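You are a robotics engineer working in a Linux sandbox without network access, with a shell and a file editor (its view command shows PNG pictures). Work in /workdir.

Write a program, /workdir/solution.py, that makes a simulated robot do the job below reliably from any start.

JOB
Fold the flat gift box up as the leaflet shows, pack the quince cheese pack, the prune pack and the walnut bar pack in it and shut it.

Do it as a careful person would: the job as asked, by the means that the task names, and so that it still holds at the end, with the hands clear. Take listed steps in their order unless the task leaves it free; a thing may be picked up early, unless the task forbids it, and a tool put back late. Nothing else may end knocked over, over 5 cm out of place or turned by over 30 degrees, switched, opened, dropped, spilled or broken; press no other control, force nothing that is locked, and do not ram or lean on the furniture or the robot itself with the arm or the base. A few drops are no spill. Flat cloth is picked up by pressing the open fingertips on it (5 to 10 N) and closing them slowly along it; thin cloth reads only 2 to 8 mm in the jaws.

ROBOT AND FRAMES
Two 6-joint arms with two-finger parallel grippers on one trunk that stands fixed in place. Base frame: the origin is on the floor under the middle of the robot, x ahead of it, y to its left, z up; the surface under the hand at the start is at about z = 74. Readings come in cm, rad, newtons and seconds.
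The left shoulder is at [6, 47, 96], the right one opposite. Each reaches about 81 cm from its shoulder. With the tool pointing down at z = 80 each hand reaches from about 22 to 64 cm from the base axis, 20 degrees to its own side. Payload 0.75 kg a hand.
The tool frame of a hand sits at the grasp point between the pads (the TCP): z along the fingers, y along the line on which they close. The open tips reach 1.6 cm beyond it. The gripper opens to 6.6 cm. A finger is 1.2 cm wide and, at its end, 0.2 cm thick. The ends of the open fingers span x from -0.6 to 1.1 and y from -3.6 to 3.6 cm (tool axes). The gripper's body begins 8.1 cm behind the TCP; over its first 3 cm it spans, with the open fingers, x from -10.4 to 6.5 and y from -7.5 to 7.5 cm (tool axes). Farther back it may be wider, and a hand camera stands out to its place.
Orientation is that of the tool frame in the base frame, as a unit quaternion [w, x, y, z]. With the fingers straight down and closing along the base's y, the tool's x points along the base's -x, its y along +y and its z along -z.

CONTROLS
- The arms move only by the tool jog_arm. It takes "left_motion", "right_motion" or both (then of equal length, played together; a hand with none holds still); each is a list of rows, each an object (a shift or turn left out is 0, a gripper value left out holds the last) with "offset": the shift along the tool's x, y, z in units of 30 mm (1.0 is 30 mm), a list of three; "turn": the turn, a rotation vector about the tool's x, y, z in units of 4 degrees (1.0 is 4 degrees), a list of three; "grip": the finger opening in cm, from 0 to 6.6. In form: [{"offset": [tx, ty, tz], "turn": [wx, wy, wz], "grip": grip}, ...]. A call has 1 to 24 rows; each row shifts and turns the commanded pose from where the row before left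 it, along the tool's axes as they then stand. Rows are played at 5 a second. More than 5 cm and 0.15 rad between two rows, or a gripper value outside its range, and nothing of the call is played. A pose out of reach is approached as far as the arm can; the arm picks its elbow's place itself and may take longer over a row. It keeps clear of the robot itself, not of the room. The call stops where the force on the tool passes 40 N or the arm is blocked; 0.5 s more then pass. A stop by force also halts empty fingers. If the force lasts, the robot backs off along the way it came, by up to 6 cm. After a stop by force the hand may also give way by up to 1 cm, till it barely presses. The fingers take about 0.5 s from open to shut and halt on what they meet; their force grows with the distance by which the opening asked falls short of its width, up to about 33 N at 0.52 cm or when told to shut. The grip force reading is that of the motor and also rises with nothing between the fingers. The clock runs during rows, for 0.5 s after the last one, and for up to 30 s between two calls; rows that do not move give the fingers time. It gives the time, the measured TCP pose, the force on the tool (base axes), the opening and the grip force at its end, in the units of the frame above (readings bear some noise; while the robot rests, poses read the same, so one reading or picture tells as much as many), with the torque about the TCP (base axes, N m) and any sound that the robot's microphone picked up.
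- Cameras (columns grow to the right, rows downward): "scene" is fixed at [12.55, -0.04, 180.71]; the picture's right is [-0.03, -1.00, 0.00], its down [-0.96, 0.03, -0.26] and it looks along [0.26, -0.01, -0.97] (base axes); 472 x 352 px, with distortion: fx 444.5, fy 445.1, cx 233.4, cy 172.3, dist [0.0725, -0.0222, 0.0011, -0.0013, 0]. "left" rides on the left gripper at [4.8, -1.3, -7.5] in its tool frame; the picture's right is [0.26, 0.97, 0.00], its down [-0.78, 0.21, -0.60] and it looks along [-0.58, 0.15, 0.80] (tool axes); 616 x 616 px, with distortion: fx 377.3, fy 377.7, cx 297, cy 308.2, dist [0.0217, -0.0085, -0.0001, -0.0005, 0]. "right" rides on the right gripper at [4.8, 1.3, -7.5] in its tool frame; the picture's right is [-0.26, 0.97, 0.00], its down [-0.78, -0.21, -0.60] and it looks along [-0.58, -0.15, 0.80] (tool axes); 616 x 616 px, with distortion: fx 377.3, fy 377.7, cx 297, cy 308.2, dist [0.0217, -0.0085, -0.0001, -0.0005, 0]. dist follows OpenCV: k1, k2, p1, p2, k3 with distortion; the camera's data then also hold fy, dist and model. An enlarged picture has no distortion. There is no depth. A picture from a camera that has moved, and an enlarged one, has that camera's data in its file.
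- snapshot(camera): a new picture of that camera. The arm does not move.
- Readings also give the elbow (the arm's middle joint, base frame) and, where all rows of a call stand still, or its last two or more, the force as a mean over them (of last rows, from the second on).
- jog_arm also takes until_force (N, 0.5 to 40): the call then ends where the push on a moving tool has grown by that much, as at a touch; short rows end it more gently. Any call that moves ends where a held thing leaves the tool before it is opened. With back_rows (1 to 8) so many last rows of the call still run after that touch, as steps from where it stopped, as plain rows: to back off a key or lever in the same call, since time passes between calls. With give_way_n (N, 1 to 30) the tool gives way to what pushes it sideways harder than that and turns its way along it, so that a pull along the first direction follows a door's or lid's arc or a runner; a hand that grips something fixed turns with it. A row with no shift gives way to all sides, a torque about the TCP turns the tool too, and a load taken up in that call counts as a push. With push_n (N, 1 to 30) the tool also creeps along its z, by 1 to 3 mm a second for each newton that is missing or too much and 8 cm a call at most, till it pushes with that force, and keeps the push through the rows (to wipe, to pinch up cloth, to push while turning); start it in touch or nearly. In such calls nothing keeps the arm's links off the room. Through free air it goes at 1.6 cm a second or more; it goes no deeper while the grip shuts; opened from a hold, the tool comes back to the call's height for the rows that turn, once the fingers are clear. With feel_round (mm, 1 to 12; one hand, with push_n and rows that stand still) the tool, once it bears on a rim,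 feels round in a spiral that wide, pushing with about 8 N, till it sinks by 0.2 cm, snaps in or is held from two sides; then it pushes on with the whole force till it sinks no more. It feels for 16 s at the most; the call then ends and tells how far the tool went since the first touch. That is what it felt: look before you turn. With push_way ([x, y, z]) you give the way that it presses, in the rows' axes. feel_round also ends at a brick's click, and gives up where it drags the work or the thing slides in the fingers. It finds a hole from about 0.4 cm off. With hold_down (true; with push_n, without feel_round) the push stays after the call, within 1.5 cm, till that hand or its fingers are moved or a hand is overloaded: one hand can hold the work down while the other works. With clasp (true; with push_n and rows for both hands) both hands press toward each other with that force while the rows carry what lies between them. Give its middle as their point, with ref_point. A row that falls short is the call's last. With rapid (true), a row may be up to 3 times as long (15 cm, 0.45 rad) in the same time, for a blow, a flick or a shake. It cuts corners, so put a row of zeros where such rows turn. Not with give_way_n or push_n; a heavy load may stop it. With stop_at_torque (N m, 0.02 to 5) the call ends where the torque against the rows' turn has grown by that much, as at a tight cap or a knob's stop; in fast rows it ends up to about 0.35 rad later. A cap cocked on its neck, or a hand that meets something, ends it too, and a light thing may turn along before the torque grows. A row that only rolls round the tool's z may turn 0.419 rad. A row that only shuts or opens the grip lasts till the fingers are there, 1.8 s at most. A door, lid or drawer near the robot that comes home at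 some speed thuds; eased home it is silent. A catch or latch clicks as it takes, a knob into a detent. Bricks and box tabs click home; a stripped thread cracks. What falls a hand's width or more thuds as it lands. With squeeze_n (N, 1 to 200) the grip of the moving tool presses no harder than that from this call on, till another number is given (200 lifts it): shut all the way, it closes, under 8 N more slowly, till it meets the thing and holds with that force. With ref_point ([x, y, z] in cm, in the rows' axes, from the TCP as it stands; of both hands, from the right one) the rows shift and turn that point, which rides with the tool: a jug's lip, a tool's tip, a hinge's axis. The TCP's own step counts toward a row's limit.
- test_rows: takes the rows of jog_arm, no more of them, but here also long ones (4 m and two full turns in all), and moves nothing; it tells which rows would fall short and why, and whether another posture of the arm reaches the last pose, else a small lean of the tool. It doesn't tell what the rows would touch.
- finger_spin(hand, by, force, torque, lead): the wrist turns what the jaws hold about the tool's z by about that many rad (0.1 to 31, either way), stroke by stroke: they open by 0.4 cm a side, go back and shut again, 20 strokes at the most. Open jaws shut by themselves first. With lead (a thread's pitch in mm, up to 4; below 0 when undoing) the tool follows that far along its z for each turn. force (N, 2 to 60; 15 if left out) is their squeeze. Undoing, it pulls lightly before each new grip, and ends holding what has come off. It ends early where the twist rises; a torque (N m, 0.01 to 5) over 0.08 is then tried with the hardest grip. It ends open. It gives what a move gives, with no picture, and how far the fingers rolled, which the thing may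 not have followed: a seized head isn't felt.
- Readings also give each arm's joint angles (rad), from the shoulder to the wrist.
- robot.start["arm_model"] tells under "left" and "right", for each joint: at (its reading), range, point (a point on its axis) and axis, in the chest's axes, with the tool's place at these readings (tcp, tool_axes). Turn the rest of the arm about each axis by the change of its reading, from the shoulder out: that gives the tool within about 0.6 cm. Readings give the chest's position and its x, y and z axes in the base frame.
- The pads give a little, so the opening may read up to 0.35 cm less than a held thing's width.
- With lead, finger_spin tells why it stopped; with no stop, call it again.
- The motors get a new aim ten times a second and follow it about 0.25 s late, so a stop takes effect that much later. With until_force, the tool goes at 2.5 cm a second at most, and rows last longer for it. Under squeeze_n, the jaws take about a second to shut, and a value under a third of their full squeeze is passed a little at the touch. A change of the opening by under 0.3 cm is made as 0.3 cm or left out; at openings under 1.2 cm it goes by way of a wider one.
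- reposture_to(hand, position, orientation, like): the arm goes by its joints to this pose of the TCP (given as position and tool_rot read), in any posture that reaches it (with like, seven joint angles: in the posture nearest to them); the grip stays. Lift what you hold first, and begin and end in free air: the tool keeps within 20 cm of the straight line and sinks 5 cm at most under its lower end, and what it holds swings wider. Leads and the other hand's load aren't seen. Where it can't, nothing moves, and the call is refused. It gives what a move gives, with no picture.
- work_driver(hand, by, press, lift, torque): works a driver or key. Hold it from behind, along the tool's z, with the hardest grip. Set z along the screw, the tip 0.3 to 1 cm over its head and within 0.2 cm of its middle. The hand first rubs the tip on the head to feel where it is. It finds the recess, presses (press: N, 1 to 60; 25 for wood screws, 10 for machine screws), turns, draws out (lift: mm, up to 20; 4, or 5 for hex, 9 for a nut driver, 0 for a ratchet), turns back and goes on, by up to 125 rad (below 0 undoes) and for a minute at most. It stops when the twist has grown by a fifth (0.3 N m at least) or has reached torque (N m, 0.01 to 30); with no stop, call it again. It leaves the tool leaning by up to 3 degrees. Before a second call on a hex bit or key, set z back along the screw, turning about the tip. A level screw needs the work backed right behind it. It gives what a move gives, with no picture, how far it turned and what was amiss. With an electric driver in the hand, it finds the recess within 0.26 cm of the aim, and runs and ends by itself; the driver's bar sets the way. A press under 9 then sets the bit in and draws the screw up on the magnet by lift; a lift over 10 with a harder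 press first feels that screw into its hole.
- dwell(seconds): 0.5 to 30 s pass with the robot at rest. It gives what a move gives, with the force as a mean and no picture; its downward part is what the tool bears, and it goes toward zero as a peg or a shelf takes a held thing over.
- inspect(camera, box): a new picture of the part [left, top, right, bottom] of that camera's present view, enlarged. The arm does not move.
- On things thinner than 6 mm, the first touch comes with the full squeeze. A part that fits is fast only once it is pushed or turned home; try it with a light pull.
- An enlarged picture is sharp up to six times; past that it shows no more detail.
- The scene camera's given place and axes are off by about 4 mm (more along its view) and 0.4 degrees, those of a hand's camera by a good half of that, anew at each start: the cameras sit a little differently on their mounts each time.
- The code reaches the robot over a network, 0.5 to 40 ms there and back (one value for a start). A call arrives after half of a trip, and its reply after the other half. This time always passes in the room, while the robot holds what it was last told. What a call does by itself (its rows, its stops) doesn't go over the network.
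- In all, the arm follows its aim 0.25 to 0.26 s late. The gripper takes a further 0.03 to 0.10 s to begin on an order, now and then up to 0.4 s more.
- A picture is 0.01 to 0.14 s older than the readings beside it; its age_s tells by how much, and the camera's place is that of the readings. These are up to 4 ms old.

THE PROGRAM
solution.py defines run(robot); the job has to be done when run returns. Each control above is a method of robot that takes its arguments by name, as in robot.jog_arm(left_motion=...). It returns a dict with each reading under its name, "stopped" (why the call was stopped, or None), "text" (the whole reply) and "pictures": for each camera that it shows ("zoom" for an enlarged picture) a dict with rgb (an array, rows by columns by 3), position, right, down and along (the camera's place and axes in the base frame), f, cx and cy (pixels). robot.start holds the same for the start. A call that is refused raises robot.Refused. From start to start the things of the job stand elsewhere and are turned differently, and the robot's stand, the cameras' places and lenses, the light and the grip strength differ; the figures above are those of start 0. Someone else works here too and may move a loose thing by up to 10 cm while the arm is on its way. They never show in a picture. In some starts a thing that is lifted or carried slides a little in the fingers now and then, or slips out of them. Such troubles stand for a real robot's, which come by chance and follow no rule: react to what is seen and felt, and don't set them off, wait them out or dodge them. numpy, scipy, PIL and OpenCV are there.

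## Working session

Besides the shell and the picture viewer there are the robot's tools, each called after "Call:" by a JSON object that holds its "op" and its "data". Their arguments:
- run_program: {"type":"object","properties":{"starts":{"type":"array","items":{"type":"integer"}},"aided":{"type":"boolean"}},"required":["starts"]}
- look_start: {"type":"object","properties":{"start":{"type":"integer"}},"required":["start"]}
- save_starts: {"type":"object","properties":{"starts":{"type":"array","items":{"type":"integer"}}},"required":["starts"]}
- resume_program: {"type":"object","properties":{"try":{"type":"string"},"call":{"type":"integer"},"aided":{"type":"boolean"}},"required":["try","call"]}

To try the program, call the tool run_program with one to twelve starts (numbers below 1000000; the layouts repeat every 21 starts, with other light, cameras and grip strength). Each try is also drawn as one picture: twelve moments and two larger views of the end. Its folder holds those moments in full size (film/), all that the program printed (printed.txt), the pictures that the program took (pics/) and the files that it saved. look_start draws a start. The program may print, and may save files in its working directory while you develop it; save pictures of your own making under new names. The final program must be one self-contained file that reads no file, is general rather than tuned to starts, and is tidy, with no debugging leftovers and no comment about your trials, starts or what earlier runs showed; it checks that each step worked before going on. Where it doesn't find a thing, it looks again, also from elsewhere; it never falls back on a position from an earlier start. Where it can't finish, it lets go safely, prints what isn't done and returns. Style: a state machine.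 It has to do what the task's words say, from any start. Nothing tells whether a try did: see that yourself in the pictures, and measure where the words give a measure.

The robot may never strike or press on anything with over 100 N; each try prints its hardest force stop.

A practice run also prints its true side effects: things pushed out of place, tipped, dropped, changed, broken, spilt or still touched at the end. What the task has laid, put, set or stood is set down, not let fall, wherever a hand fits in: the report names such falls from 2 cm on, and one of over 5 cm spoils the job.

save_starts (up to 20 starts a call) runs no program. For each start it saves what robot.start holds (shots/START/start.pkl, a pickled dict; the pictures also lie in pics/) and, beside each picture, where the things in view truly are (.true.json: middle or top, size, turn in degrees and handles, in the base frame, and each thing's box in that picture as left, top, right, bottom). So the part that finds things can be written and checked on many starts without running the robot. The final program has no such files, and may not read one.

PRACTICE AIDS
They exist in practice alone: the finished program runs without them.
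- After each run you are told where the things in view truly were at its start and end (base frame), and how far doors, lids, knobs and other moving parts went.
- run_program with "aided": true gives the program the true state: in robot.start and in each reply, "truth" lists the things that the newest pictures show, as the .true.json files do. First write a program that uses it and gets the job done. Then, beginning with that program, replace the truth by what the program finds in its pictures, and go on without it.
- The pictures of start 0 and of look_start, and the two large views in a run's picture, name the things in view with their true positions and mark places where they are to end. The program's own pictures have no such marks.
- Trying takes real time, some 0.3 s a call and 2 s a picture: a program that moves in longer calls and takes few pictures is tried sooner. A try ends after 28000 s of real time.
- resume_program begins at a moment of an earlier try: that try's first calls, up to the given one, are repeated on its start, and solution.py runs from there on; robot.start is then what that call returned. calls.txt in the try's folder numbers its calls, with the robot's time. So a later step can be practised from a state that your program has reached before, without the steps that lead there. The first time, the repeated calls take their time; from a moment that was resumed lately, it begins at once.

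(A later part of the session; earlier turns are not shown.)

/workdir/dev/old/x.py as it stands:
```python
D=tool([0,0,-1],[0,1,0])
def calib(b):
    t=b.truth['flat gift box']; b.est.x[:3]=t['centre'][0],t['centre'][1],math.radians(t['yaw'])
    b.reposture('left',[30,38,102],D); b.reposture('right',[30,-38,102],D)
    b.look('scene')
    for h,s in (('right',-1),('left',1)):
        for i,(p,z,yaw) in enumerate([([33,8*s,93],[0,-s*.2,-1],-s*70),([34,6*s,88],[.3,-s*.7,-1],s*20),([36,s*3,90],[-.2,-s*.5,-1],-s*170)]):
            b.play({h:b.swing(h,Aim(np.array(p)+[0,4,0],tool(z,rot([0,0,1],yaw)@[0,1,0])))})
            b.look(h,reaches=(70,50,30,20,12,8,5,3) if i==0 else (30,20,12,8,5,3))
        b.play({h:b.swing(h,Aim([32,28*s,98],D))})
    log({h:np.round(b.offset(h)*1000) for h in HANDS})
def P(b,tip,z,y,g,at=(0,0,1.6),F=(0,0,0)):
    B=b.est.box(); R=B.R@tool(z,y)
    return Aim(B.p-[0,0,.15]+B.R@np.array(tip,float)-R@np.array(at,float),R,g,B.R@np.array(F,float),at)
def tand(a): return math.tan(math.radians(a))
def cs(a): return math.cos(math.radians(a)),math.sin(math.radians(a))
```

```bash
cd /workdir/dev; cat base.py kin.py model.py
```

```text
import copy
import itertools
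import math
import re
import numpy as np
import cv2
from scipy.spatial.transform import Rotation as Rot

def unit(v):
    v = np.asarray(v, float)
    return v / np.linalg.norm(v)
def rotv(v): return Rot.from_rotvec(np.asarray(v, float)).as_matrix()
def rot(axis, deg): return rotv(unit(axis) * math.radians(deg))
def logR(R): return Rot.from_matrix(R).as_rotvec()
def qmat(q): return Rot.from_quat([q[1], q[2], q[3], q[0]]).as_matrix()
def matq(R):
    q = Rot.from_matrix(R).as_quat(); return [float(q[3]), float(q[0]), float(q[1]), float(q[2])]
def tool(z, y):
    z = unit(z); y = np.asarray(y, float); y = unit(y - z * (y @ z))
    return np.column_stack([np.cross(y, z), y, z])
def f1(v, n=1): return np.round(np.asarray(v, float), n).tolist()

def log(*a):
    with open('log.txt', 'a') as f: print(*a, file=f)
SHORT = {'left side': 'near', 'right side': 'far', 'left front ear': 'near_fe', 'right front ear': 'far_fe', 'left back ear': 'near_be', 'right back ear': 'far_be', 'front wall': 'front', 'wall top': 'top', 'inner wall': 'inner', 'back wall': 'back', 'lid': 'lid', 'left lid wing': 'near_wing', 'right lid wing': 'far_wing', 'lid flap': 'flap'}
def project(pic, P):
    P = np.atleast_2d(np.asarray(P, float)) - pic['position']
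    z = P @ pic['along']; x = P @ pic['right'] / z; y = P @ pic['down'] / z
    if 'dist' in pic:
        k1, k2, p1, p2, k3 = pic['dist']; r2 = x * x + y * y; k = 1 + r2 * (k1 + r2 * (k2 + r2 * k3))
        x, y = x * k + 2 * p1 * x * y + p2 * (r2 + 2 * x * x), y * k + p1 * (r2 + 2 * y * y) + 2 * p2 * x * y
    return np.column_stack([pic['f'] * x + pic['cx'], pic.get('fy', pic['f']) * y + pic['cy']])
UPPER, UPPER_BEND, FORE, WRIST = 30.594, 0.1974, 30.0, 19.97
LIMITS = np.array([[-3.054, 3.054], [-1.815, 1.2217], [0.035, 3.106], [-3.054, 3.054], [-1.832, 2.199], [-3.054, 3.054]])
SHOULDER = np.array([6.0, -47.0, 96.0])
MIRROR = {'left': np.diag([1.0, -1.0, 1.0]), 'right': np.eye(3)}
TOOL0 = np.array([[0.0, 0, 1], [0, 1, 0], [-1, 0, 0]])
def Rx(a): c, s = math.cos(a), math.sin(a); return np.array([[1, 0, 0], [0, c, -s], [0, s, c]])
def Ry(a): c, s = math.cos(a), math.sin(a); return np.array([[c, 0, s], [0, 1, 0], [-s, 0, c]])
def Rz(a): c, s = math.cos(a), math.sin(a); return np.array([[c, -s, 0], [s, c, 0], [0, 0, 1]])
def fk(h, q, full=False):
    M = MIRROR[h]; A = Rz(q[0])
    e = SHOULDER + A @ Ry(q[1] + UPPER_BEND) @ [0, 0, UPPER]
    F = A @ Ry(q[1] + q[2] - math.pi / 2); w = e + F[:, 0] * FORE
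    G = F @ Rx(q[3]); H = G @ Ry(q[4]); R = H @ Rx(q[5]) @ TOOL0
    p = w + R[:, 2] * WRIST
    if full:
        s = -1 if h == 'left' else 1
        axes = [s * M @ a for a in (A[:, 2], A[:, 1], A[:, 1], F[:, 0], G[:, 1], H[:, 0])]
        pts = [M @ a for a in (SHOULDER, SHOULDER, e, w, w, w)]
        return M @ p, M @ R @ M, np.array(axes), np.array(pts)
    return M @ p, M @ R @ M
def ik(h, p, R, near=None):
    M = MIRROR[h]; p = M @ p; R = M @ R @ M
    w = p - R[:, 2] * WRIST - SHOULDER
    q0 = math.atan2(w[1], w[0]); r = math.hypot(w[0], w[1]); d = math.hypot(r, w[2])
    c = (d * d - UPPER ** 2 - FORE ** 2) / (2 * UPPER * FORE)
    if abs(c) > 1: return None
    bend = math.acos(c)
    q1 = math.atan2(r, w[2]) - math.atan2(FORE * math.sin(bend), UPPER + FORE * c) - UPPER_BEND
    q2 = bend + UPPER_BEND
    W = (Rz(q0) @ Ry(q1 + q2 - math.pi / 2)).T @ R @ TOOL0.T
    b = math.acos(max(-1, min(1, W[0, 0])))
    sols = [np.array([q0, q1, q2, math.atan2(s * W[1, 0], -s * W[2, 0]), s * b, math.atan2(s * W[0, 1], s * W[0, 2])]) for s in (1, -1)]
    if near is None: return sols[0]
    for q in sols:
        for i in (3, 5): q[i] = near[i] + (q[i] - near[i] + math.pi) % (2 * math.pi) - math.pi
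    return min(sols, key=lambda q: np.abs(q - near).sum())
def jac(h, q):
    p, R, ax, pt = fk(h, q, True)
    return np.vstack([np.cross(ax, p - pt).T, ax.T])
def joints(r, h): return np.delete(np.array(r[h + '_joint angles'], float), 2)
CARD = 0.3
def _mirror(poly): return [(-x, y) for x, y in poly][::-1]
def _flip(poly): return [(x, -y) for x, y in poly][::-1]
def _sym(half): return list(half) + _mirror(half)
_SIDE = [(8.65, -8.83), (13.72, -8.83), (13.72, 8.83), (8.65, 8.83)]
_FEAR = [(8.97, -14.72), (12.5, -14.72), (13.5, -12.73), (13.5, -8.83), (8.97, -8.83)]
_BEAR = [(8.97, 8.83), (13.5, 8.83), (13.5, 12.55), (12.5, 14.52), (8.97, 14.52)]
_WING = [(8.25, 14.8), (9.05, 14.97), (9.85, 15.5), (10.65, 16.45), (11.5, 17.8), (12.4, 19.45), (12.4, 28.95), (8.25, 30.55)]
# name: parent, a point of the crease, its axis, outline (anticlockwise, in the flat blank)
PANELS = {
    'base': (None, None, None, _sym([(8.65, -9.16), (8.65, 9.16)])),
    'far': ('base', (8.65, 0), (0, -1), _SIDE),
    'near': ('base', (-8.65, 0), (0, 1), _mirror(_SIDE)),
    'far_fe': ('far', (0, -8.83), (-1, 0), _FEAR),
    'near_fe': ('near', (0, -8.83), (-1, 0), _mirror(_FEAR)),
    'far_be': ('far', (0, 8.83), (1, 0), _BEAR),
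    'near_be': ('near', (0, 8.83), (1, 0), _mirror(_BEAR)),
    'front': ('base', (0, -9.16), (-1, 0), _sym([(8.72, -14.26), (8.72, -9.16)])),
    'top': ('front', (0, -14.26), (-1, 0), _sym([(8.35, -14.93), (8.35, -14.26)])),
    'inner': ('top', (0, -14.93), (-1, 0), _sym([(3.0, -19.72), (3.2, -20.04), (6.25, -20.04), (6.45, -19.72), (8.03, -19.72), (8.33, -14.93)])),
    'back': ('base', (0, 9.16), (1, 0), _sym([(8.62, 9.16), (8.62, 14.26)])),
    'lid': ('back', (0, 14.26), (1, 0), _sym([(8.22, 14.26), (8.22, 31.3)])),
    'far_wing': ('lid', (8.25, 0), (0, -1), _WING),
    'near_wing': ('lid', (-8.25, 0), (0, 1), _mirror(_WING)),
    'flap': ('lid', (0, 31.3), (1, 0), _sym([(7.68, 31.3), (6.5, 35.5)])),
}
def panel_frames(ang):
    """Each panel's (R, t): flat blank coordinates (z = 0 in mid card) to box coordinates."""
    tipped, pivot = Rx(math.radians(ang.get('tilt', 0.0))), np.array([0, -9.31, -CARD / 2])
    out = {'base': (tipped, pivot - tipped @ pivot)}
    for n, (par, pt, ax, _) in PANELS.items():
        if par is None: continue
        a = math.radians(ang.get(n, 0.0)); c = np.array([pt[0], pt[1], 0.0])
        Q = Rx(a * ax[0]) if ax[0] else Ry(a * ax[1])
        R, t = out[par]
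        out[n] = (R @ Q, t + R @ (c - Q @ c))
    return out
```

```bash
cd /workdir/dev; cat see.py plan.py
```

```text
HINGES = [n for n in PANELS if n != 'base']
SLOTS = [[(s * 2.9, -8.69), (s * 6.55, -8.69), (s * 6.55, -8.22), (s * 2.9, -8.22)][::-s] for s in (1, -1)]
def inside(poly, x, y):
    poly = np.asarray(poly); ax, ay = poly[:, 0, None], poly[:, 1, None]
    bx, by = np.roll(ax, -1, 0), np.roll(ay, -1, 0)
    cross = ((ay > y) != (by > y)) & (x < (bx - ax) * (y - ay) / (by - ay + 1e-12) + ax)
    return cross.sum(0) % 2 == 1
def rim_samples(gap=0.45):
    """Points along the panels' edges: panel, place, outward normal, and whether a crease runs there."""
    rows = []
    for k, (name, (_, _, _, poly)) in enumerate(PANELS.items()):
        for loop in [poly] + (SLOTS if name == 'base' else []):
            for a, b in zip(loop, loop[1:] + loop[:1]):
                a, b = np.array(a), np.array(b); L = np.linalg.norm(b - a)
                n = np.array([b[1] - a[1], a[0] - b[0]]) / L
                m = max(1, int(L / gap))
                if L > 0.6: rows += [(k, *(a + (b - a) * (i + .5) / m), *n) for i in range(m)]
    rows = np.array(rows); k = rows[:, 0].astype(int); P, N = rows[:, 1:3], rows[:, 3:5]
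    other = np.full(len(k), -1)
    for j, (_, _, _, poly) in enumerate(PANELS.values()):
        other[inside(poly, *(P + N * 0.06).T) & (k != j)] = j
    other[(k == 0) & (np.abs(P[:, 0]) < 7) & (np.abs(P[:, 1]) < 9)] = -1
    return k, P, N, other
RIM = rim_samples()
class Box:
    def __init__(self, x, y, yaw, z=74.15):
        self.p = np.array([x, y, z], float); self.R = Rz(yaw); self.ang = {n: 0.0 for n in HINGES}
    def copy(self):
        b = Box(0, 0, 0); b.p, b.R, b.ang = self.p.copy(), self.R.copy(), dict(self.ang); return b
    def bent(self, folds):
        box = self.copy()
        box.ang.update(folds)
        return box
    @property
    def yaw(self): return math.atan2(self.R[1, 0], self.R[0, 0])
    def frames(self):
        f = panel_frames(self.ang)
        return np.array([self.R @ f[n][0] for n in PANELS]), np.array([self.p + self.R @ f[n][1] for n in PANELS])
    def point(self, name, x, y, z=0.0):
        R, t = panel_frames(self.ang)[name]
        return self.p + self.R @ (R @ [x, y, z] + t)
class View:
    """A picture with its camera's place (p, R), which the estimate keeps up to date."""
    def __init__(self, pic, cam, q=None, tool=None):
        self.pic, self.cam, self.q, self.tool = pic, cam, q, tool
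        self.screens = np.zeros((0, 4))
        self.R0 = Rot.from_matrix(np.column_stack([pic['right'], pic['down'], pic['along']])).as_matrix(); self.p0 = np.array(pic['position'], float)
        self.p, self.R = self.p0, self.R0
        rgb = cv2.GaussianBlur(pic['rgb'].astype(np.float32), (0, 0), 0.8) + 6
        self.warm = np.log(rgb[..., 0] / rgb[..., 2]); self.light = np.log(rgb[..., 0] + rgb[..., 1])
        self.h, self.w = self.warm.shape
    def place(self): return self.p, self.R
    def project(self, P):
        C = (np.atleast_2d(P) - self.p) @ self.R; pic = self.pic
        z = np.maximum(C[:, 2], 0.5); x, y = C[:, 0] / z, C[:, 1] / z
        if 'dist' in pic:
            k1, k2, p1, p2, k3 = pic['dist']; r2 = np.minimum(x * x + y * y, 2.0); k = 1 + r2 * (k1 + r2 * (k2 + r2 * k3))
            x, y = x * k + 2 * p1 * x * y + p2 * (r2 + 2 * x * x), y * k + p1 * (r2 + 2 * y * y) + 2 * p2 * x * y
        return np.column_stack([pic['f'] * x + pic['cx'], pic.get('fy', pic['f']) * y + pic['cy']])
    def rays(self, u):
        pic = self.pic; u = np.atleast_2d(np.asarray(u, float))
        K = np.array([[pic['f'], 0, pic['cx']], [0, pic.get('fy', pic['f']), pic['cy']], [0, 0, 1]])
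        xy = cv2.undistortPoints(u[:, None, :], K, np.array(pic.get('dist', np.zeros(5)), float))[:, 0]
        return np.column_stack([xy, np.ones(len(xy))]) @ self.place()[1].T
    def on_plane(self, u, z):
        p = self.place()[0]; d = self.rays(u)
        return p + d * ((z - p[2]) / d[:, 2])[:, None]
    def screened(self, W):
        d, c = W - self.p, self.screens[:, :3] - self.p
        far = np.linalg.norm(d, axis=1)[:, None]
        along = d / far @ c.T; t = np.clip(along, 0, far)
        return ((c * c).sum(1) - 2 * t * along + t * t < self.screens[:, 3] ** 2).any(1)
    def sample(self, img, u):
        u = u.astype(np.float32)
        return cv2.remap(img, u[..., 0], u[..., 1], cv2.INTER_LINEAR, borderMode=cv2.BORDER_REPLICATE)
def ray_hits(Rs, ts, eye, P):
    """For each panel, the fraction of the way from eye to P at which the ray passes through it (inf if it doesn't)."""
    out = np.full((len(Rs), len(P)), np.inf)
    for j, (_, _, _, poly) in enumerate(PANELS.values()):
        o = (eye - ts[j]) @ Rs[j]; d = (P - eye) @ Rs[j]
        s = -o[2] / np.where(np.abs(d[:, 2]) < 1e-9, 1e-9, d[:, 2])
        ok = (s > 0) & inside(poly, o[0] + s * d[:, 0], o[1] + s * d[:, 1])
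        out[j, ok] = s[ok]
    return out
def visible_rim(box, view):
    """The rim points in sight: panel, place in it, picture point, picture normal, and whether card lies behind."""
    k, P, N, other = RIM; Rs, ts = box.frames(); eye, cam = view.place()
    L = np.column_stack([P, np.zeros(len(P))]); W = np.einsum('nij,nj->ni', Rs[k], L) + ts[k]
    out = np.einsum('nij,nj->ni', Rs[k][:, :, :2], N); up = Rs[k][:, :, 2]; along = np.cross(up, out)
    side = np.cross(along, W - eye); side /= np.linalg.norm(side, axis=1)[:, None]
    side *= np.sign((side * out).sum(1))[:, None]
    L[:, 2] = np.sign((side * up).sum(1)) * CARD / 2; W = W + up * L[:, 2:]
    u = view.project(W); n = view.project(W + side * 0.05) - u; t = view.project(W + along * 0.05) - u
    t /= np.linalg.norm(t, axis=1)[:, None] + 1e-9; t = np.column_stack([t[:, 1], -t[:, 0]]); n = t * np.sign((t * n).sum(1))[:, None]
    ok = ((W - eye) @ cam[:, 2] > 3) & (u > 4).all(1) & (u[:, 0] < view.w - 5) & (u[:, 1] < view.h - 5)
    depth = np.linalg.norm(W - eye, axis=1); ok &= ~view.screened(W)
    hits = ray_hits(Rs, ts, eye, W + side * 0.1); hits[k, np.arange(len(k))] = np.inf
    ok &= ~((hits.min(0) - 1) * depth < -0.25)
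    backed = np.isfinite(ray_hits(Rs, ts, eye, W + side * 0.2)).any(0) | np.isfinite(ray_hits(Rs, ts, eye, W + side * 0.6)).any(0)
    bent = np.abs((Rs[k][:, :, 2] * Rs[other][:, :, 2]).sum(1)) < 0.8
    ok &= (other < 0) | (bent & (~backed | (other > k)))
    ok &= ~(backed & (np.abs(hits.min(0) - 1) * depth < 0.5) & (other < 0) & (np.abs(up[:, 2]) > 0.95))
    return k[ok], L[ok], u[ok], n[ok], backed[ok]
def find_edges(view, u, n, backed, reach):
    """Seeks the card's edge along each normal; gives the offset in pixels and a weight."""
    s = np.arange(-reach - 3, reach + 4, 1.0); line = u[:, None, :] + n[:, None, :] * s[None, :, None]
    warm, light = view.sample(view.warm, line), view.sample(view.light, line)
    mid = slice(3, -3); near = np.exp(-0.5 * (s[mid] / (0.8 * reach + 1)) ** 2)
    drop = warm[:, 2:-4] - warm[:, 4:-2]
    clear = (warm[:, :-6] > 0.1) & (warm[:, 6:] < -0.1) & (warm[:, :-6] - warm[:, 6:] > 0.45)
    step = np.abs(light[:, 2:-4] - light[:, 4:-2])
    both = (warm[:, :-6] > 0.25) & (warm[:, 6:] > 0.25) & (step > 0.04)
    raw = np.where(backed[:, None], step, drop)
    score = np.where(backed[:, None], np.minimum(step, 0.3) * both, drop * clear) * near
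    score *= (line[:, mid] > 2).all(2) & (line[:, mid, 0] < view.w - 3) & (line[:, mid, 1] < view.h - 3)
    score[:, 1:-1] *= (raw[:, 1:-1] >= raw[:, :-2]) & (raw[:, 1:-1] >= raw[:, 2:]); score[:, [0, -1]] = 0
    i = np.clip(score.argmax(1), 1, score.shape[1] - 2); r = np.arange(len(u))
    a, b, c = raw[r, i - 1], raw[r, i], raw[r, i + 1]
    off = s[mid][i] + np.clip(0.5 * (a - c) / np.minimum(a - 2 * b + c, -1e-6), -0.5, 0.5)
    return off, (score[r, i] > 0) * np.where(backed, 0.4, 1.0)
PLACE, ANGLES, SCENE = slice(0, 3), slice(3, 17), slice(17, 23)
OFFSET = {'left': slice(23, 29), 'right': slice(41, 47)}
MOUNT = {'left': slice(29, 35), 'right': slice(47, 53)}
LOCAL = {'left': slice(35, 41), 'right': slice(53, 59)}
LOCAL_SD = np.repeat([0.08, 0.003], 3)
BELOW = {n: [k for k, m in enumerate(PANELS) if n in (m, PANELS[m][0], PANELS[m][0] and PANELS[PANELS[m][0]][0], PANELS[m][0] and PANELS[PANELS[m][0]][0] and PANELS[PANELS[PANELS[m][0]][0]][0])] for n in HINGES}
class Estimate:
    """The box's place and folds, with the errors of the arms' readings and of the cameras' places: mean x, covariance C."""
    tilt = 0.0
    def __init__(self, table=74.0):
        self.x = np.zeros(59); sd = np.zeros(59); self.table = table
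        sd[PLACE] = 3, 3, 0.1; sd[ANGLES] = 0.2; sd[SCENE] = 0.4, 0.4, 0.6, 0.007, 0.007, 0.007
        for h in OFFSET:
            sd[OFFSET[h]] = 0.012, 0.006, 0.008, 0.055, 0.03, 0.06; sd[MOUNT[h]] = np.repeat([0.2, 0.004], 3); sd[LOCAL[h]] = LOCAL_SD
        self.C = np.diag(sd ** 2); self.seen_at = {}
    def box(self, x=None):
        x = self.x if x is None else x
        b = Box(*x[PLACE], self.table + CARD / 2); b.ang = dict(zip(HINGES, x[ANGLES]), tilt=self.tilt); return b
    def index(self, name): return 3 + HINGES.index(name)
    def reset(self, i, value, sd):
        if value is not None: self.x[i] = value
        self.C[i, :] = self.C[:, i] = 0; self.C[i, i] = sd ** 2
    def expect(self, sd=5.0, **angles):
        for name, a in angles.items(): self.reset(self.index(name), a, sd)
    def loosen(self, cm, deg):
        self.C[PLACE, PLACE] += np.diag([cm, cm, math.radians(deg)]) ** 2
    def sd(self, name): return math.sqrt(self.C[self.index(name), self.index(name)])
    def kept(self, h, q):
        if h not in self.seen_at: return 0.0
        return math.exp(-np.sum(((q - self.seen_at[h]) / [0.3, 0.3, 0.5, 0.7, 0.7, 1.0]) ** 2))
    def true_pose(self, h, q, x=None, kept=None):
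        x = self.x if x is None else x; e = x[LOCAL[h]] * (self.kept(h, q) if kept is None else kept)
        p, R = fk(h, q + x[OFFSET[h]])
        return p + e[:3], rotv(e[3:]) @ R
    def camera(self, view, x):
        if view.cam == 'scene': return view.p0 + x[SCENE][:3], rotv(x[SCENE][3:]) @ view.R0
        p, R = self.true_pose(view.cam, view.q, x, 1.0); m = x[MOUNT[view.cam]]; p0, R0 = view.tool
        return p + R @ (R0.T @ (view.p0 - p0) + m[:3]), R @ rotv(m[3:]) @ R0.T @ view.R0
    def admit(self, view):
        h = view.cam
        if h != 'scene':
            k = self.kept(h, view.q); s = LOCAL[h]; self.seen_at[h] = view.q
            self.x[s] *= k; self.C[s, :] *= k; self.C[:, s] *= k; self.C[s, s] += np.diag(LOCAL_SD ** 2) * (1 - k * k + 0.01)
        view.p, view.R = self.camera(view, self.x)
        return view
    def slopes(self, view, x, box, k, W, n):
        """How far each rim point W of panel k moves along its picture normal n for each unknown."""
        u = view.project(W)
        g = np.column_stack([((view.project(W + 0.01 * e) - u) * n).sum(1) / 0.01 for e in np.eye(3)])
        J = np.zeros((len(W), len(x))); J[:, :2] = g[:, :2]; J[:, 2] = np.cross(W - box.p, g)[:, 2]
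        Rs, ts = box.frames()
        for j, name in enumerate(HINGES):
            _, pt, ax, _ = PANELS[name]; m = np.isin(k, BELOW[name])
            J[m, 3 + j] = np.cross(W[m] - Rs[j + 1] @ [*pt, 0] - ts[j + 1], g[m]) @ (Rs[j + 1] @ [*ax, 0]) * math.pi / 180
        G = -np.column_stack([g, np.cross(W - view.p, g)])
        h = view.cam
        for i in np.r_[SCENE] if h == 'scene' else np.r_[OFFSET[h], MOUNT[h], LOCAL[h]]:
            y = x.copy(); y[i] += 1e-4; p, R = self.camera(view, y)
            J[:, i] = G @ np.r_[p - view.p, logR(R @ view.R.T)] / 1e-4
        return J
    def scan(self, views, x, name, low, high):
        """The angle of one fold at which most of the rim beyond it lies on edges in the pictures."""
        x, angles, scores = x.copy(), np.arange(low, high + 1, 3.0), []
        for a in angles:
            x[self.index(name)] = a; box = self.box(x); score = 0
            for w in views:
                k, _, u, n, backed = visible_rim(box, w); m = np.isin(k, BELOW[name])
                if m.any():
                    off, wt = find_edges(w, u[m], n[m], backed[m], 7)
                    score += (wt * np.exp(-(off / 4.5) ** 2) - 0.15 * (1 - 0.6 * backed[m])).sum()
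            scores.append(score)
        return angles[np.argmax(scores)], max(scores)
    def fit(self, views, reaches=(20, 12, 8, 5, 4, 3), x=None, skip=()):
        """Fits everything to the card's edges in these views; gives mean, covariance and the share of the rim that matched."""
        x = (self.x if x is None else x).copy(); info = np.linalg.inv(self.C)
        for reach in reaches:
            box = self.box(x); found = []
            for w in views:
                w.p, w.R = self.camera(w, x)
                k, L, u, n, backed = visible_rim(box, w)
                keep = ~np.isin(k, skip); k, L, u, n, backed = k[keep], L[keep], u[keep], n[keep], backed[keep]
                if len(k) == 0: continue
                r = max(3, int(reach * (0.5 if w.cam == 'scene' and 'dist' in w.pic else 1)))
                off, wt = find_edges(w, u, n, backed, r)
                found.append((w, k, L, u + n * off[:, None], n, wt * (~backed | (reach <= 12)), backed, r))
            for inner in range(3):
                box = self.box(x); Rs, ts = box.frames(); H = info.copy(); g = info @ (self.x - x); good = total = 0
                for w, k, L, target, n, wt, backed, r in found:
                    w.p, w.R = self.camera(w, x); W = np.einsum('nij,nj->ni', Rs[k], L) + ts[k]
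                    miss = ((w.project(W) - target) * n).sum(1); J = self.slopes(w, x, box, k, W, n)
                    weight = wt / (1 + (miss / max(1.0, r / (2 + 2 * inner))) ** 2) ** 2 / (3 * max(1, r / 6)) ** 2
                    H += J.T @ (J * weight[:, None]); g -= J.T @ (weight * miss); w.match = (k, target, miss, wt, backed)
                    good += (wt * (np.abs(miss) < 1.5)).sum(); total += (1 - 0.6 * backed).sum()
                x += np.linalg.solve(H, g)
        for w in views: w.p, w.R = self.camera(w, x)
        C = np.linalg.inv(H)
        return x, (C + C.T) / 2, good / max(total, 1), good


CELL = 0.5
MAP_LOW, MAP_SHAPE = np.array([5.0, -70.0]), (160, 290)


def plan_points(z):
    """The cells of the table's map as points at this height; rows run along x, columns along y."""
    i, j = np.indices(MAP_SHAPE)
    return np.column_stack([MAP_LOW[0] + CELL * i.ravel(), MAP_LOW[1] + CELL * j.ravel(), np.full(i.size, z)])


def plan_view(view, z):
    """The picture's colours on the table's map, and which cells are in sight."""
    P = plan_points(z)
    u = view.project(P)
    seen = (u > 1).all(1) & (u < [view.w - 2, view.h - 2]).all(1) & ~view.screened(P)
    return view.sample(view.pic['rgb'], u.reshape(*MAP_SHAPE, 2)).astype(np.float32), seen.reshape(MAP_SHAPE)


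def find_box(view, box, turns):
    """The place (x, y, yaw) at which the box's outline best parts card from table, and how well it does, up to 1."""
    rgb, seen = plan_view(view, box.p[2])
    warm = np.log((rgb[..., 0] + 6) / (rgb[..., 2] + 6))
    card = ((warm > 0.25) * 1.0 - (warm < -0.1)) * seen
    half, best = 84, (-1e9, None)
    padded = np.pad(card.astype(np.float32), half)
    for turn in turns:
        turned = box.copy()
        turned.R = Rz(box.yaw + math.radians(turn))
        shape = np.zeros((2 * half + 1,) * 2, np.uint8)
        for R, t, panel in zip(*turned.frames(), PANELS.values()):
            P = np.array([t + R @ [*c, 0] for c in panel[3]])
            P = view.p + (P - view.p) * ((box.p[2] - view.p[2]) / (P[:, 2] - view.p[2]))[:, None]
            cv2.fillPoly(shape, [np.round(((P - box.p)[:, 1::-1] / CELL + half) * 16).astype(np.int32)], 1, shift=4)
        kernel = np.ones((7, 7), np.uint8)
        weights = 0.15 * shape + (shape - cv2.erode(shape, kernel)) - (cv2.dilate(shape, kernel) - shape).astype(float)
        score = cv2.matchTemplate(padded, weights.astype(np.float32), cv2.TM_CCORR) / np.abs(weights).sum()
        i, j = np.unravel_index(score.argmax(), score.shape)
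        best = max(best, (score[i, j], (*(MAP_LOW + CELL * np.array([i, j])), turned.yaw)))
    return best[1], best[0]
HANDS = ('left', 'right')
OTHER = {'left': 'right', 'right': 'left'}
TABLE, TIP = 74.0, 1.6
UP = np.array([0.0, 0.0, 1.0])
PLATE_EDGE, PLATE_Z = 17.3, (84.0, 88.0)
HAND_BALLS = np.array([[0, -5.4, -9, 2.9], [0, -1.8, -9, 2.9], [0, 1.8, -9, 2.9], [0, 5.4, -9, 2.9], [5, 0, -8.3, 2.0],
                       [-8.3, 0, -11.3, 2.9], [-4, 0, -11.5, 2.2], [0, 0, -13, 3.0], [0, 0, -17, 3.3], [0, 0, -20, 3.7]])
FINGER_BALLS = np.array([[0, 0.25, 0.9, 0.6], [0, 0.55, -0.8, 1.15], [0, 1.0, -3.0, 1.8], [0, 1.5, -5.6, 2.4]])
FINGERS = 2 * len(FINGER_BALLS)


class Aim:
    """A pose of the TCP, the opening, the force that the point `at` (tool axes) is to exert there, and the folds by then."""
    folds = {}

    def __init__(self, p, R, grip=None, force=(0, 0, 0), at=(0, 0, TIP)):
        self.p, self.R, self.grip = np.array(p, float), R, grip
        self.force, self.at = np.array(force, float), np.array(at, float)

    def moved(self, shift, grip=None, force=(0, 0, 0)):
        return Aim(self.p + shift, self.R, self.grip if grip is None else grip, force, self.at)


def finger_edges(grip, sides=(1, -1)):
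    """Points along the long edges of the tapering fingers, in tool axes."""
    u = np.arange(0, 6.5, 0.1)
    return np.vstack([np.column_stack([a * (0.6 + 0.3 * u), s * (grip / 2 + t * (0.2 + 0.4 * u)), TIP - u])
                      for s in sides for a in (1, -1) for t in (0, 1)])


def arm_balls(h, q, grip):
    """Balls (x, y, z, radius) that cover the fingers, the hand and the forearm, in this order."""
    p, R, _, pts = fk(h, q, True)
    finger = FINGER_BALLS + [0, grip / 2, 0, 0]
    local = np.vstack([finger, finger * [1, -1, 1, 1], HAND_BALLS])
    along = np.linspace(0.15, 1, 7)[:, None]
    centres = np.vstack([p + local[:, :3] @ R.T, pts[3] + along * (pts[2] - pts[3])])
    return np.column_stack([centres, np.r_[local[:, 3], 4.2, 4.2, [3.6] * 5]])


def gap(a, b):
    return np.min(np.linalg.norm(a[:, None, :3] - b[None, :, :3], axis=2) - a[:, None, 3] - b[None, :, 3])


def slab_gap(balls, low, high):
    return np.min(np.linalg.norm(np.maximum(np.maximum(low - balls[:, :3], balls[:, :3] - high), 0), axis=1) - balls[:, 3])


def box_gap(balls, box):
    """How far the balls stay from the panels, each taken as the rectangle round it."""
    Rs, ts = box.frames()
    local = np.einsum('pbi,pij->pbj', balls[None, :, :3] - ts[:, None], Rs)
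    out = np.maximum(np.maximum(PANEL_LOW[:, None] - local, local - PANEL_HIGH[:, None]), 0)
    return np.min(np.linalg.norm(out, axis=2) - balls[:, 3])


PANEL_LOW = np.array([[*np.min(p[3], 0), -CARD / 2] for p in PANELS.values()])
PANEL_HIGH = np.array([[*np.max(p[3], 0), CARD / 2] for p in PANELS.values()])


class Room:
    """What stands round the work: the robot's own plate, the table and the leaflet."""

    def __init__(self):
        self.near_edge = PLATE_EDGE
        self.foot = None
        self.least_y = 2.0

    def leaflet_gap(self, balls):
        if self.foot is None:
            return 99.0
        a, b = self.foot
        along = unit(b - a)
        back = np.array([along[1], -along[0]])
        s, d = (balls[:, :2] - a) @ along, (balls[:, :2] - a) @ back
        z = balls[:, 2] - TABLE
        front = z * math.sin(0.33) - d * math.cos(0.33)
        beside = np.maximum(-s, s - np.linalg.norm(b - a))
        return np.min(np.maximum(np.maximum(front, beside), z - 27) - balls[:, 3])

    def box_gap(self, corners):
        points = np.column_stack([corners, np.zeros(len(corners))])
        return min(self.leaflet_gap(points), slab_gap(points, np.array([-99, -99, PLATE_Z[0]]), np.array([PLATE_EDGE, 99, PLATE_Z[1]])))

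    def places(self, wish):
        """Places (x, y, yaw) for the box, those nearest to the wish first."""
        grid = [(x, y, yaw) for x in np.arange(30, 46, 1.0) for y in np.arange(self.least_y, 13, 2.0) for yaw in range(-15, 16, 5)]
        grid.sort(key=lambda p: math.hypot(p[0] - wish[0], (p[1] - wish[1]) / 1.5, p[2] / 4))
        return [(x, y, math.radians(yaw)) for x, y, yaw in grid]

    def gap(self, balls):
        plate = slab_gap(balls, np.array([-99, -99, PLATE_Z[0]]), np.array([PLATE_EDGE, 99, PLATE_Z[1]]))
        table = np.min(balls[FINGERS:, 2] - balls[FINGERS:, 3]) - TABLE
        return min(plate + 0.7, table, self.leaflet_gap(balls) - 0.3)


def ease(h, q):
    """How far a posture is from the ends of the arm's reach and of its joints, weighed like centimetres."""
    stretch = math.sqrt(UPPER ** 2 + FORE ** 2 + 2 * UPPER * FORE * math.cos(q[2] - UPPER_BEND))
    return min(59.6 - stretch, 12 * np.min(q - LIMITS[:, 0] - 0.08), 12 * np.min(LIMITS[:, 1] - q - 0.08), 10 * (q[4] - 0.25))


def swept(h, aims, room, box=None, start=None):
    """The least room that a hand has at these aims, and the balls that it fills there."""
    q, least, balls = start, 99.0, []
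    for a in aims:
        q = ik(h, a.p, a.R, q)
        if q is None:
            return -99.0, None
        balls.append(arm_balls(h, q, 6.6 if a.grip is None else a.grip))
        least = min(least, ease(h, q), room.gap(balls[-1]))
        if box is not None:
            least = min(least, box_gap(balls[-1][FINGERS:], box.bent(a.folds)) + 1.2)
    return least, np.vstack(balls)
```

```bash
cd /workdir/dev; cat arms.py dbg.py x.py e1.py mk off.py
```

```text
STIFF = np.array([80.0, 165.0, 130.0, 22.0, 35.0, 18.0])
SLACK = np.array([0.006, 0.012, 0.006, 0.006, 0.003, 0.007])
SAG = np.array([0, 0.042, 0.031, 0.03, 0.06, 0])
DOWN = tool([0, 0, -1], [0, 1, 0])
SIDE = {'left': 1, 'right': -1}


class Setback(Exception):
    """A step did not go as planned."""


class Arms:
    """Moves the soft arms to true poses: allows for their sag, friction and reading errors, and for wanted forces."""

    def __init__(self, robot):
        self.robot, self.last = robot, robot.start
        self.est, self.room, self.clicks = Estimate(), Room(), 0
        self.sent, self.aim, self.q, self.carrying = {}, {}, {}, False
        self.slack = {h: np.zeros(6) for h in HANDS}
        self.bias = {h: np.zeros(6) for h in HANDS}
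        for h in HANDS:
            self.adopt(h)

    def call(self, control, **args):
        reply = getattr(self.robot, control)(**args)
        if 'left_position' in reply:
            self.last = reply
        self.clicks += str(reply.get('heard')).count('click')
        return reply

    def read(self, h):
        return np.array(self.last[h + '_position'], float), qmat(self.last[h + '_tool_rot'])

    def read_joints(self, h):
        q = np.delete(np.array(self.last[h + '_joint angles'], float), 2)
        exact = ik(h, *self.read(h), q)
        return q if exact is None else exact

    def opening(self, h):
        return self.last[h + '_gripper_width']

    def posture(self, h):
        return self.read_joints(h) + self.est.x[OFFSET[h]]

    def pose(self, h):
        return fk(h, self.posture(h))

    def balls(self, h):
        return arm_balls(h, self.posture(h), self.opening(h))

    def miss(self, h):
        (p, R), a = self.pose(h), self.aim[h]
        return p - a.p + (R - a.R) @ a.at

    def adopt(self, h):
        self.sent[h], self.q[h], self.aim[h] = self.read(h), self.posture(h), Aim(*self.pose(h))
        self.slack[h][:] = 0

    def reposture(self, h, p, R):
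        self.call('reposture_to', hand=h, position=[float(v) for v in p], orientation=matq(R))
        self.adopt(h)
        self.sent[h] = (np.array(p, float), R)

    def command(self, h, a):
        """The pose to be sent so that the hand comes to the aim."""
        q = ik(h, a.p, a.R, self.q[h])
        if q is None or (q < LIMITS[:, 0]).any() or (q > LIMITS[:, 1]).any():
            raise Setback('a pose is out of reach')
        self.bias[h] *= math.exp(-np.abs(q - self.q[h]).max() / 0.6)
        self.slack[h] = np.clip(self.slack[h] + 3 * (q - self.q[h]), -SLACK, SLACK)
        self.q[h] = q
        _, _, axes, pts = fk(h, q, True)
        torque = np.cross(axes, a.p + a.R @ a.at - pts) @ a.force / 100
        sag = SAG * (np.cross(axes, a.p - a.R[:, 2] * 10 - pts) @ [0, 0, -0.01])
        return fk(h, q - self.est.x[OFFSET[h]] + self.slack[h] + self.bias[h] - sag + torque / STIFF)

    def play(self, aims, **options):
        """Sends both hands through their lists of aims, a row or more for each; card may slip on the way."""
        rows, sent, origin = {h: [] for h in aims}, dict(self.sent), []
        for i in range(max(len(v) for v in aims.values())):
            steps = {}
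            for h, seq in aims.items():
                a = seq[min(i, len(seq) - 1)]
                (p, R), (p2, R2) = sent[h], self.command(h, a)
                steps[h], sent[h] = (R, p2 - p, logR(R.T @ R2), a.grip), (p2, R2)
            n = max(math.ceil(max(np.linalg.norm(d) / 4.5, np.linalg.norm(w) / 0.14, 1)) for _, d, w, _ in steps.values())
            origin += [i] * n
            for h, (R, d, w, grip) in steps.items():
                for j in range(n):
                    row = {'offset': ((R @ rotv(w * j / n)).T @ d / n / 3).tolist(), 'turn': (np.degrees(w) / n / 4).tolist()}
                    rows[h].append(row if grip is None else dict(row, grip=float(grip)))
        self.sent = sent
        self.aim.update({h: seq[-1] for h, seq in aims.items()})
        for k in range(0, len(origin), 24):
            reply = self.call('jog_arm', **{h + '_motion': v[k:k + 24] for h, v in rows.items()}, **options)
            why = reply['stopped'] or ('a row fell short' if 'out of reach' in reply['text'] else None)
            if why is None:
                continue
            aims = {h: aims.get(h, [self.aim[h]]) for h in HANDS}
            for h in HANDS:
                self.adopt(h)
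            if 'left the tool' not in why or self.carrying:
                raise Setback(why)
            row = re.search(r'row (\d+)', why)
            i = origin[min(k + (int(row[1]) - 1 if row else 23), len(origin) - 1)]
            return self.play({h: seq[min(i, len(seq) - 1):] for h, seq in aims.items()}, **options)

    @staticmethod
    def between(a, way, step=2.5, turn=5.5):
        """Aims in short steps from a through the way, each leg straight for its point `at`."""
        out = []
        for b in way:
            w, start, end = logR(a.R.T @ b.R), a.p + a.R @ b.at, b.p + b.R @ b.at
            n = math.ceil(max(1, np.linalg.norm(end - start) / step, math.degrees(np.linalg.norm(w)) / turn,
                              np.linalg.norm(b.force - a.force) / 6) - 1e-6)
            for t in np.arange(1, n + 1) / n:
                R = a.R @ rotv(w * t)
                grip = b.grip if None in (a.grip, b.grip) else a.grip + (b.grip - a.grip) * t
                out.append(Aim(start + (end - start) * t - R @ b.at, R, grip, a.force + (b.force - a.force) * t, b.at))
            a = b
        return out

    def go(self, ways, step=2.5, turn=5.5, **options):
        self.play({h: self.between(self.aim[h], way, step, turn) for h, way in ways.items()}, **options)

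    def settle(self, h, tolerance=0.15):
        """Corrects what the hand still misses of its aim, in free air."""
        for _ in range(2):
            if np.linalg.norm(self.miss(h)) < tolerance:
                return
            d = self.q[h] - self.posture(h)
            self.bias[h] += 0.6 * d
            self.slack[h] = np.clip(self.slack[h] + d * (np.abs(d) > 0.0015), -SLACK, SLACK)
            self.play({h: [self.aim[h]]})

    def dwell(self, seconds):
        self.call('dwell', seconds=seconds)

    def home(self, h):
        return Aim([33, 36 * SIDE[h], 102], DOWN, 6.6)

    def route(self, h, stops, grip):
        """Aims along straight lines in joint space through these postures."""
        out, a = [], self.q[h]
        for b in stops:
            n = int(np.max(np.abs(b - a) / [0.055, 0.055, 0.07, 0.12, 0.12, 0.135])) + 1
            out += [Aim(*fk(h, a + (b - a) * (i + 1) / n), grip) for i in range(n)]
            a = b
        return out

    def raised(self, h, a, height):
        """The posture of an aim lifted to this height, drawn toward the shoulder as far as reach demands."""
        q = ik(h, a.p, a.R)
        inward = unit((MIRROR[h] @ SHOULDER - a.p) * [1, 1, 0])
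        for d in range(0, 20, 2):
            up = ik(h, a.p + UP * max(0, height - a.p[2]) + inward * d, a.R, q)
            if up is not None and ease(h, up) > 0.5:
                return up
        return q

    def travel(self, h, goal):
        """Takes a hand through free air to an aim, by the shortest of several ways that has room."""
        end = ik(h, goal.p, goal.R)
        if end is None:
            raise Setback('a pose is out of reach')
        here, home = Aim(*fk(h, self.q[h])), ik(h, self.home(h).p, DOWN)
        ways = [[end]]
        for height in (86, 92, 100):
            a, b = self.raised(h, here, height), self.raised(h, goal, height)
            ways += [[a, end], [b, end], [a, b, end], [a, np.r_[home[:5], a[5]], np.r_[home[:5], b[5]], b, end]]
        other, box, best = self.balls(OTHER[h]), self.est.box(), None
        grip = self.opening(h) if goal.grip is None else goal.grip
        for stops in ways:
            aims = self.route(h, stops, goal.grip)
            rooms, q = [], self.q[h]
            for a in [here] + aims:
                q = ik(h, a.p, a.R, q)
                balls = arm_balls(h, q, grip)
                rooms.append(min(2.0, self.room.gap(balls), gap(balls, other), box_gap(balls, box), balls[:FINGERS, 2].min() - TABLE - 3))
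            k = np.arange(len(rooms))
            wanted = np.minimum(2.0, np.minimum(rooms[0] + 0.3 * k, rooms[-1] + 0.3 * k[::-1]))
            cost = len(aims) + 100 * max(0, np.max(wanted - rooms) - 0.3)
            if best is None or cost < best[0]:
                best = cost, aims
            if cost == len(aims):
                break
        self.play({h: best[1][:-1] + [goal]})
import pickle, base64
class Dbg(Job):
    def __init__(self, robot):
        self.truth = {}; self.n = 0; self.lines = []
        if 'RESUME' in globals():
            self.robot = robot
            d = pickle.loads(base64.b64decode(RESUME[1]))
            class R: start = d['last']
            Job.__init__(self, R); self.robot = robot
            self.est.__dict__.update(d.pop('est')); self.room.__dict__.update(d.pop('room'))
            for h, a in d.pop('aim').items(): self.aim[h].__dict__.update(a)
            w = d.pop('whole'); self.whole = View(dict(w, rgb=np.zeros(w['shape'], np.uint8)), 'scene'); self.holding = {h: Aim(**{k: v for k, v in a.items() if k != 'folds'}) for h, a in d.pop('holding').items()}
            self.__dict__.update(d); self.resumed = RESUME[0]
        else:
            Job.__init__(self, robot); self.resumed = None
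        self.note(robot.start, 'start', {})
    def note(self, r, control, args):
        with open('trace.pkl', 'ab') as f: pickle.dump((self.n, dict(self.sent), {k: v for k, v in r.items() if k != 'pictures'}, {h: (a.p, a.R, a.force) for h, a in self.aim.items()}, control, self.est.x.copy()), f)
        for x in r.get('truth') or []: self.truth[x['name'].replace('flat gift box ', '')] = dict(x, seen=self.n)
        odd = [l for l in r['text'].split('\n') if l and l.split(':')[0] not in r and 'times; it has' not in l]
        if odd: log('  ODD', self.n, odd)
        if r.get('stopped'): log('  STOP', self.n, r['stopped'][:150])
        for key in r:
            if 'sound' in key or 'heard' in key: log('  SOUND', self.n, r[key])
        if control in ('snapshot', 'inspect'):
            cam = args['camera']; pic = r['pictures'][cam if control == 'snapshot' else 'zoom']
            with open(f'pic{self.n}.pkl', 'wb') as f: pickle.dump(dict(pic, rgb=cv2.imencode('.png', pic['rgb'])[1], cam=cam + ('' if control == 'snapshot' else '_zoom'), est=dict(self.est.__dict__)), f)
    def call(self, control, **args):
        r = Job.call(self, control, **args); self.n += 1; self.note(r, control, args); return r
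    def save(self, name):
        d = {k: v for k, v in self.__dict__.items() if k not in ('robot', 'last', 'est', 'aim', 'room', 'resumed', 'whole', 'holding')}
        d['whole'] = dict(self.whole.pic, rgb=None, shape=self.whole.pic['rgb'].shape); d['holding'] = {h: a.__dict__ for h, a in self.holding.items()}
        d.update(est=self.est.__dict__, room=self.room.__dict__, aim={h: a.__dict__ for h, a in self.aim.items()}, last={k: v for k, v in self.last.items() if k != 'pictures'})
        with open(f'ck_{name}.pkl', 'wb') as f: pickle.dump(d, f)
        log('CK', name, self.n, 't=%d' % self.last['clock'])
    def true_angles(self): return {SHORT[k]: v['now'] for k, v in self.truth.items() if 'now' in v}
    def fine(self, names=('front', 'top', 'inner')):
        T = self.true_angles(); return '/'.join(str(T.get(n)) for n in names)
    def angs(self, every=False):
        now = {SHORT[k] + ('' if v['seen'] == self.n else '?'): round(v['now']) for k, v in sorted(self.truth.items()) if 'now' in v}
        old = getattr(self, 'shown', {}); self.shown = {k.strip('?'): v for k, v in now.items()}
        return ' '.join(f'{k}={v}' for k, v in now.items() if (every and v) or old.get(k.strip('?'), 0) != v)
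    def boxs(self):
        v = self.truth.get('flat gift box')
        if v is None: return ''
        s = f"box={v['centre'][0]},{v['centre'][1]},{v['yaw']:.0f}" + (f" tilt {v['tilt']}" if v['tilt'] else '') + ('' if v['seen'] == self.n else '?')
        old = getattr(self, 'shownbox', ''); self.shownbox = s
        return '' if s == old else s
    def show(self, tag='', hs=''):
        s = f'[{self.n}] {tag}'; B = self.est.box()
        for h in ([hs] if hs in HANDS else HANDS if hs else []):
            p, R = self.pose(h); a = self.aim[h]
            s += f' {h[0]}:{f1((p+R@a.at-B.p+[0,0,.15])@B.R,1)} e={f1(self.miss(h)@B.R,1)} F={[round(v) for v in self.last[h+"_force"]]} g={self.opening(h)}'
        log(s.replace(', ', ','), self.angs(), self.boxs())
    def seen(self, tag, share, good):
        E = self.est; T = self.true_angles(); v = self.truth.get('flat gift box')
        bad = {n: f'{a:.0f}/{T[n]:.0f}' for n, a in E.box().ang.items() if n in T and abs(a - T[n]) > 3}
        d = f1(np.r_[E.x[:2] - v['centre'][:2], math.degrees(E.x[2]) - v['yaw']]) if v else f1(np.r_[E.x[:2], math.degrees(E.x[2])])
        log(f'[{self.n}] look {tag} {share:.2f} {good:.0f} d={d}'.replace(', ', ','), ('WRONG ' + str(bad).replace("'", '')) if bad else '', self.angs() if T else {n: round(a) for n, a in E.box().ang.items() if abs(a) > 2}, self.boxs())
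        if CHEAT:
            for n in bad: E.expect(2, **{n: T[n]})
CHEAT = False
def calib(b):
    t=b.truth['flat gift box']; b.est.x[:3]=t['centre'][0],t['centre'][1],math.radians(t['yaw'])
    for h in HANDS: b.reposture(h,b.home(h).p,DOWN)
    b.whole=b.view('scene'); b.look([b.whole])
    for h,s in (('right',-1),('left',1)):
        for i,(p,z,yaw) in enumerate([([33,8*s,93],[0,-s*.2,-1],-s*70),([34,6*s,88],[.3,-s*.7,-1],s*20),([36,s*3,90],[-.2,-s*.5,-1],-s*170)]):
            b.travel(h,Aim(np.array(p)+[0,4,0],tool(z,rot([0,0,1],yaw)@[0,1,0])))
            b.look([h])
        b.travel(h,b.home(h))
CHEAT=True
def run(robot):
    b = Dbg(robot); b.room.least_y=-4.0
    b.raise_back(); b.save('back')
    b.fold_wing('far_wing'); b.save('far_wing')
    b.fold_wing('near_wing'); b.save('near_wing')
    b.fold_flap(); b.survey(); b.save('flap')
#!/usr/bin/env python3
import sys,glob,base64,pickle,py_compile,os
os.chdir('/workdir/dev'); a=sys.argv[1:]
src='\n\n'.join(open(f).read() for f in ['base.py','kin.py','model.py','see.py','plan.py','arms.py','job.py','dbg.py']+[x for x in a if x.endswith('.py')])
rest=[x for x in a if not x.endswith('.py')]
if rest:
    f=sorted(glob.glob(f'/workdir/runs/{rest[0].zfill(3)}*/ck_{rest[1]}.pkl'))[-1]; raw=open(f,'rb').read()
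    src+=f'\nRESUME=({rest[1]!r},{base64.b64encode(raw)!r})\n'; print('resume',f.split('/')[-2],'call',pickle.loads(raw)['n'])
src+='''
_run=run
def run(robot):
    import traceback
    try: _run(robot)
    except Exception: log(traceback.format_exc()[-700:])
'''
open('../solution.py','w').write(src); py_compile.compile('../solution.py',doraise=True)
import sys,json,pickle,glob
sys.path.insert(0,'/workdir/dev')
for _f in ('base','kin','model','see','plan','arms','job'): exec(open(f'/workdir/dev/{_f}.py').read())
def load(f):
    d=json.load(open(f.replace('.png','.json')))
    for k in ('position','right','down','along','dist'):
        if k in d: d[k]=np.array(d[k],float)
    d['rgb']=cv2.imread(f)[...,::-1].copy(); return d
def sheet(ims,cols,path='/tmp/a.png',size=None):
    if size: ims=[cv2.resize(i,size,interpolation=cv2.INTER_AREA) for i in ims]
    ims=list(ims)
    while len(ims)%cols: ims.append(ims[0]*0)
    cv2.imwrite(path,np.vstack([np.hstack(ims[i:i+cols]) for i in range(0,len(ims),cols)])[...,::-1])

def rundir(n=None):
    if isinstance(n,str): return '/workdir/runs/'+n
    return sorted(glob.glob('/workdir/runs/*'))[-1] if n is None else glob.glob('/workdir/runs/%03d*'%n)[0]
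def trace(n=None):
    out=[]
    with open(rundir(n)+'/trace.pkl','rb') as f:
        while True:
            try:
                t=pickle.load(f)
                if out and 'left_position' not in t[2]: t[2].update({k:v for k,v in out[-1][2].items() if k not in t[2]})
                out.append(t)
            except EOFError: return out

def picn(n,run=None):
    d=pickle.load(open(rundir(run)+f'/pic{n}.pkl','rb')); d['rgb']=cv2.imdecode(d['rgb'],-1); return d
def picns(run=None): return sorted(int(f.split('pic')[-1][:-4]) for f in glob.glob(rundir(run)+'/pic*.pkl'))

def draw(box,w):
    im=w.pic['rgb'].copy(); k,L,u,n,backed=visible_rim(box,w)
    for p,b in zip(u,backed): cv2.circle(im,tuple(np.round(p).astype(int)),1,(0,255,255) if b else (255,0,0),-1)
    if hasattr(w,'match'):
        k,t,r,wt,bk=w.match
        for p in t[(wt>0)&(np.abs(r)<1.5)]: cv2.circle(im,tuple(np.round(p).astype(int)),1,(0,255,0),-1)
    return im
def truebox(r,box=None):
    T={x['name'].replace('flat gift box ',''):x for x in r['truth']}
    if 'flat gift box' not in T: return box
    c=T['flat gift box']['centre']; b=Box(c[0],c[1],math.radians(T['flat gift box']['yaw']))
    for k,x in T.items():
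        if 'now' in x: b.ang[SHORT[k]]=x['now']
    return b

def mkview(n,T,run=None):
    p=picn(n,run); h=p['cam'].split('_')[0]; r=T[n][2]
    if h=='scene': return View(p,h)
    tl=(np.array(r[h+'_position']),qmat(r[h+'_tool_rot'])); q=ik(h,*tl,joints(r,h))
    return View(p,h,q,tl)

exec(open('/workdir/dev/dbg.py').read())
def offjob(run,name):
    global RESUME
    f=sorted(glob.glob(f'/workdir/runs/{run:03d}*/ck_{name}.pkl'))[-1]; RESUME=(name,base64.b64encode(open(f,'rb').read()))
    class R: start=pickle.loads(open(f,'rb').read())['last']
    import os; os.chdir('/tmp')
    return Dbg(R)
def why(h,aims,room,box):
    q=None
    for a in aims:
        q=ik(h,a.p,a.R,q)
        if q is None: print('  no ik'); continue
        B=arm_balls(h,q,6.6 if a.grip is None else a.grip)
        lo,hi=np.array([-99,-99,PLATE_Z[0]]),np.array([PLATE_EDGE,99,PLATE_Z[1]])
        pl=np.linalg.norm(np.maximum(np.maximum(lo-B[:,:3],B[:,:3]-hi),0),axis=1)-B[:,3]
        print('  ease %.1f plate %.1f(ball %d) leaflet %.1f box %.1f'%(ease(h,q),pl.min()+.7,pl.argmin(),room.leaflet_gap(B)-.3,box_gap(B[FINGERS:],box)+.5),f1(q,2),f1(a.p))
```

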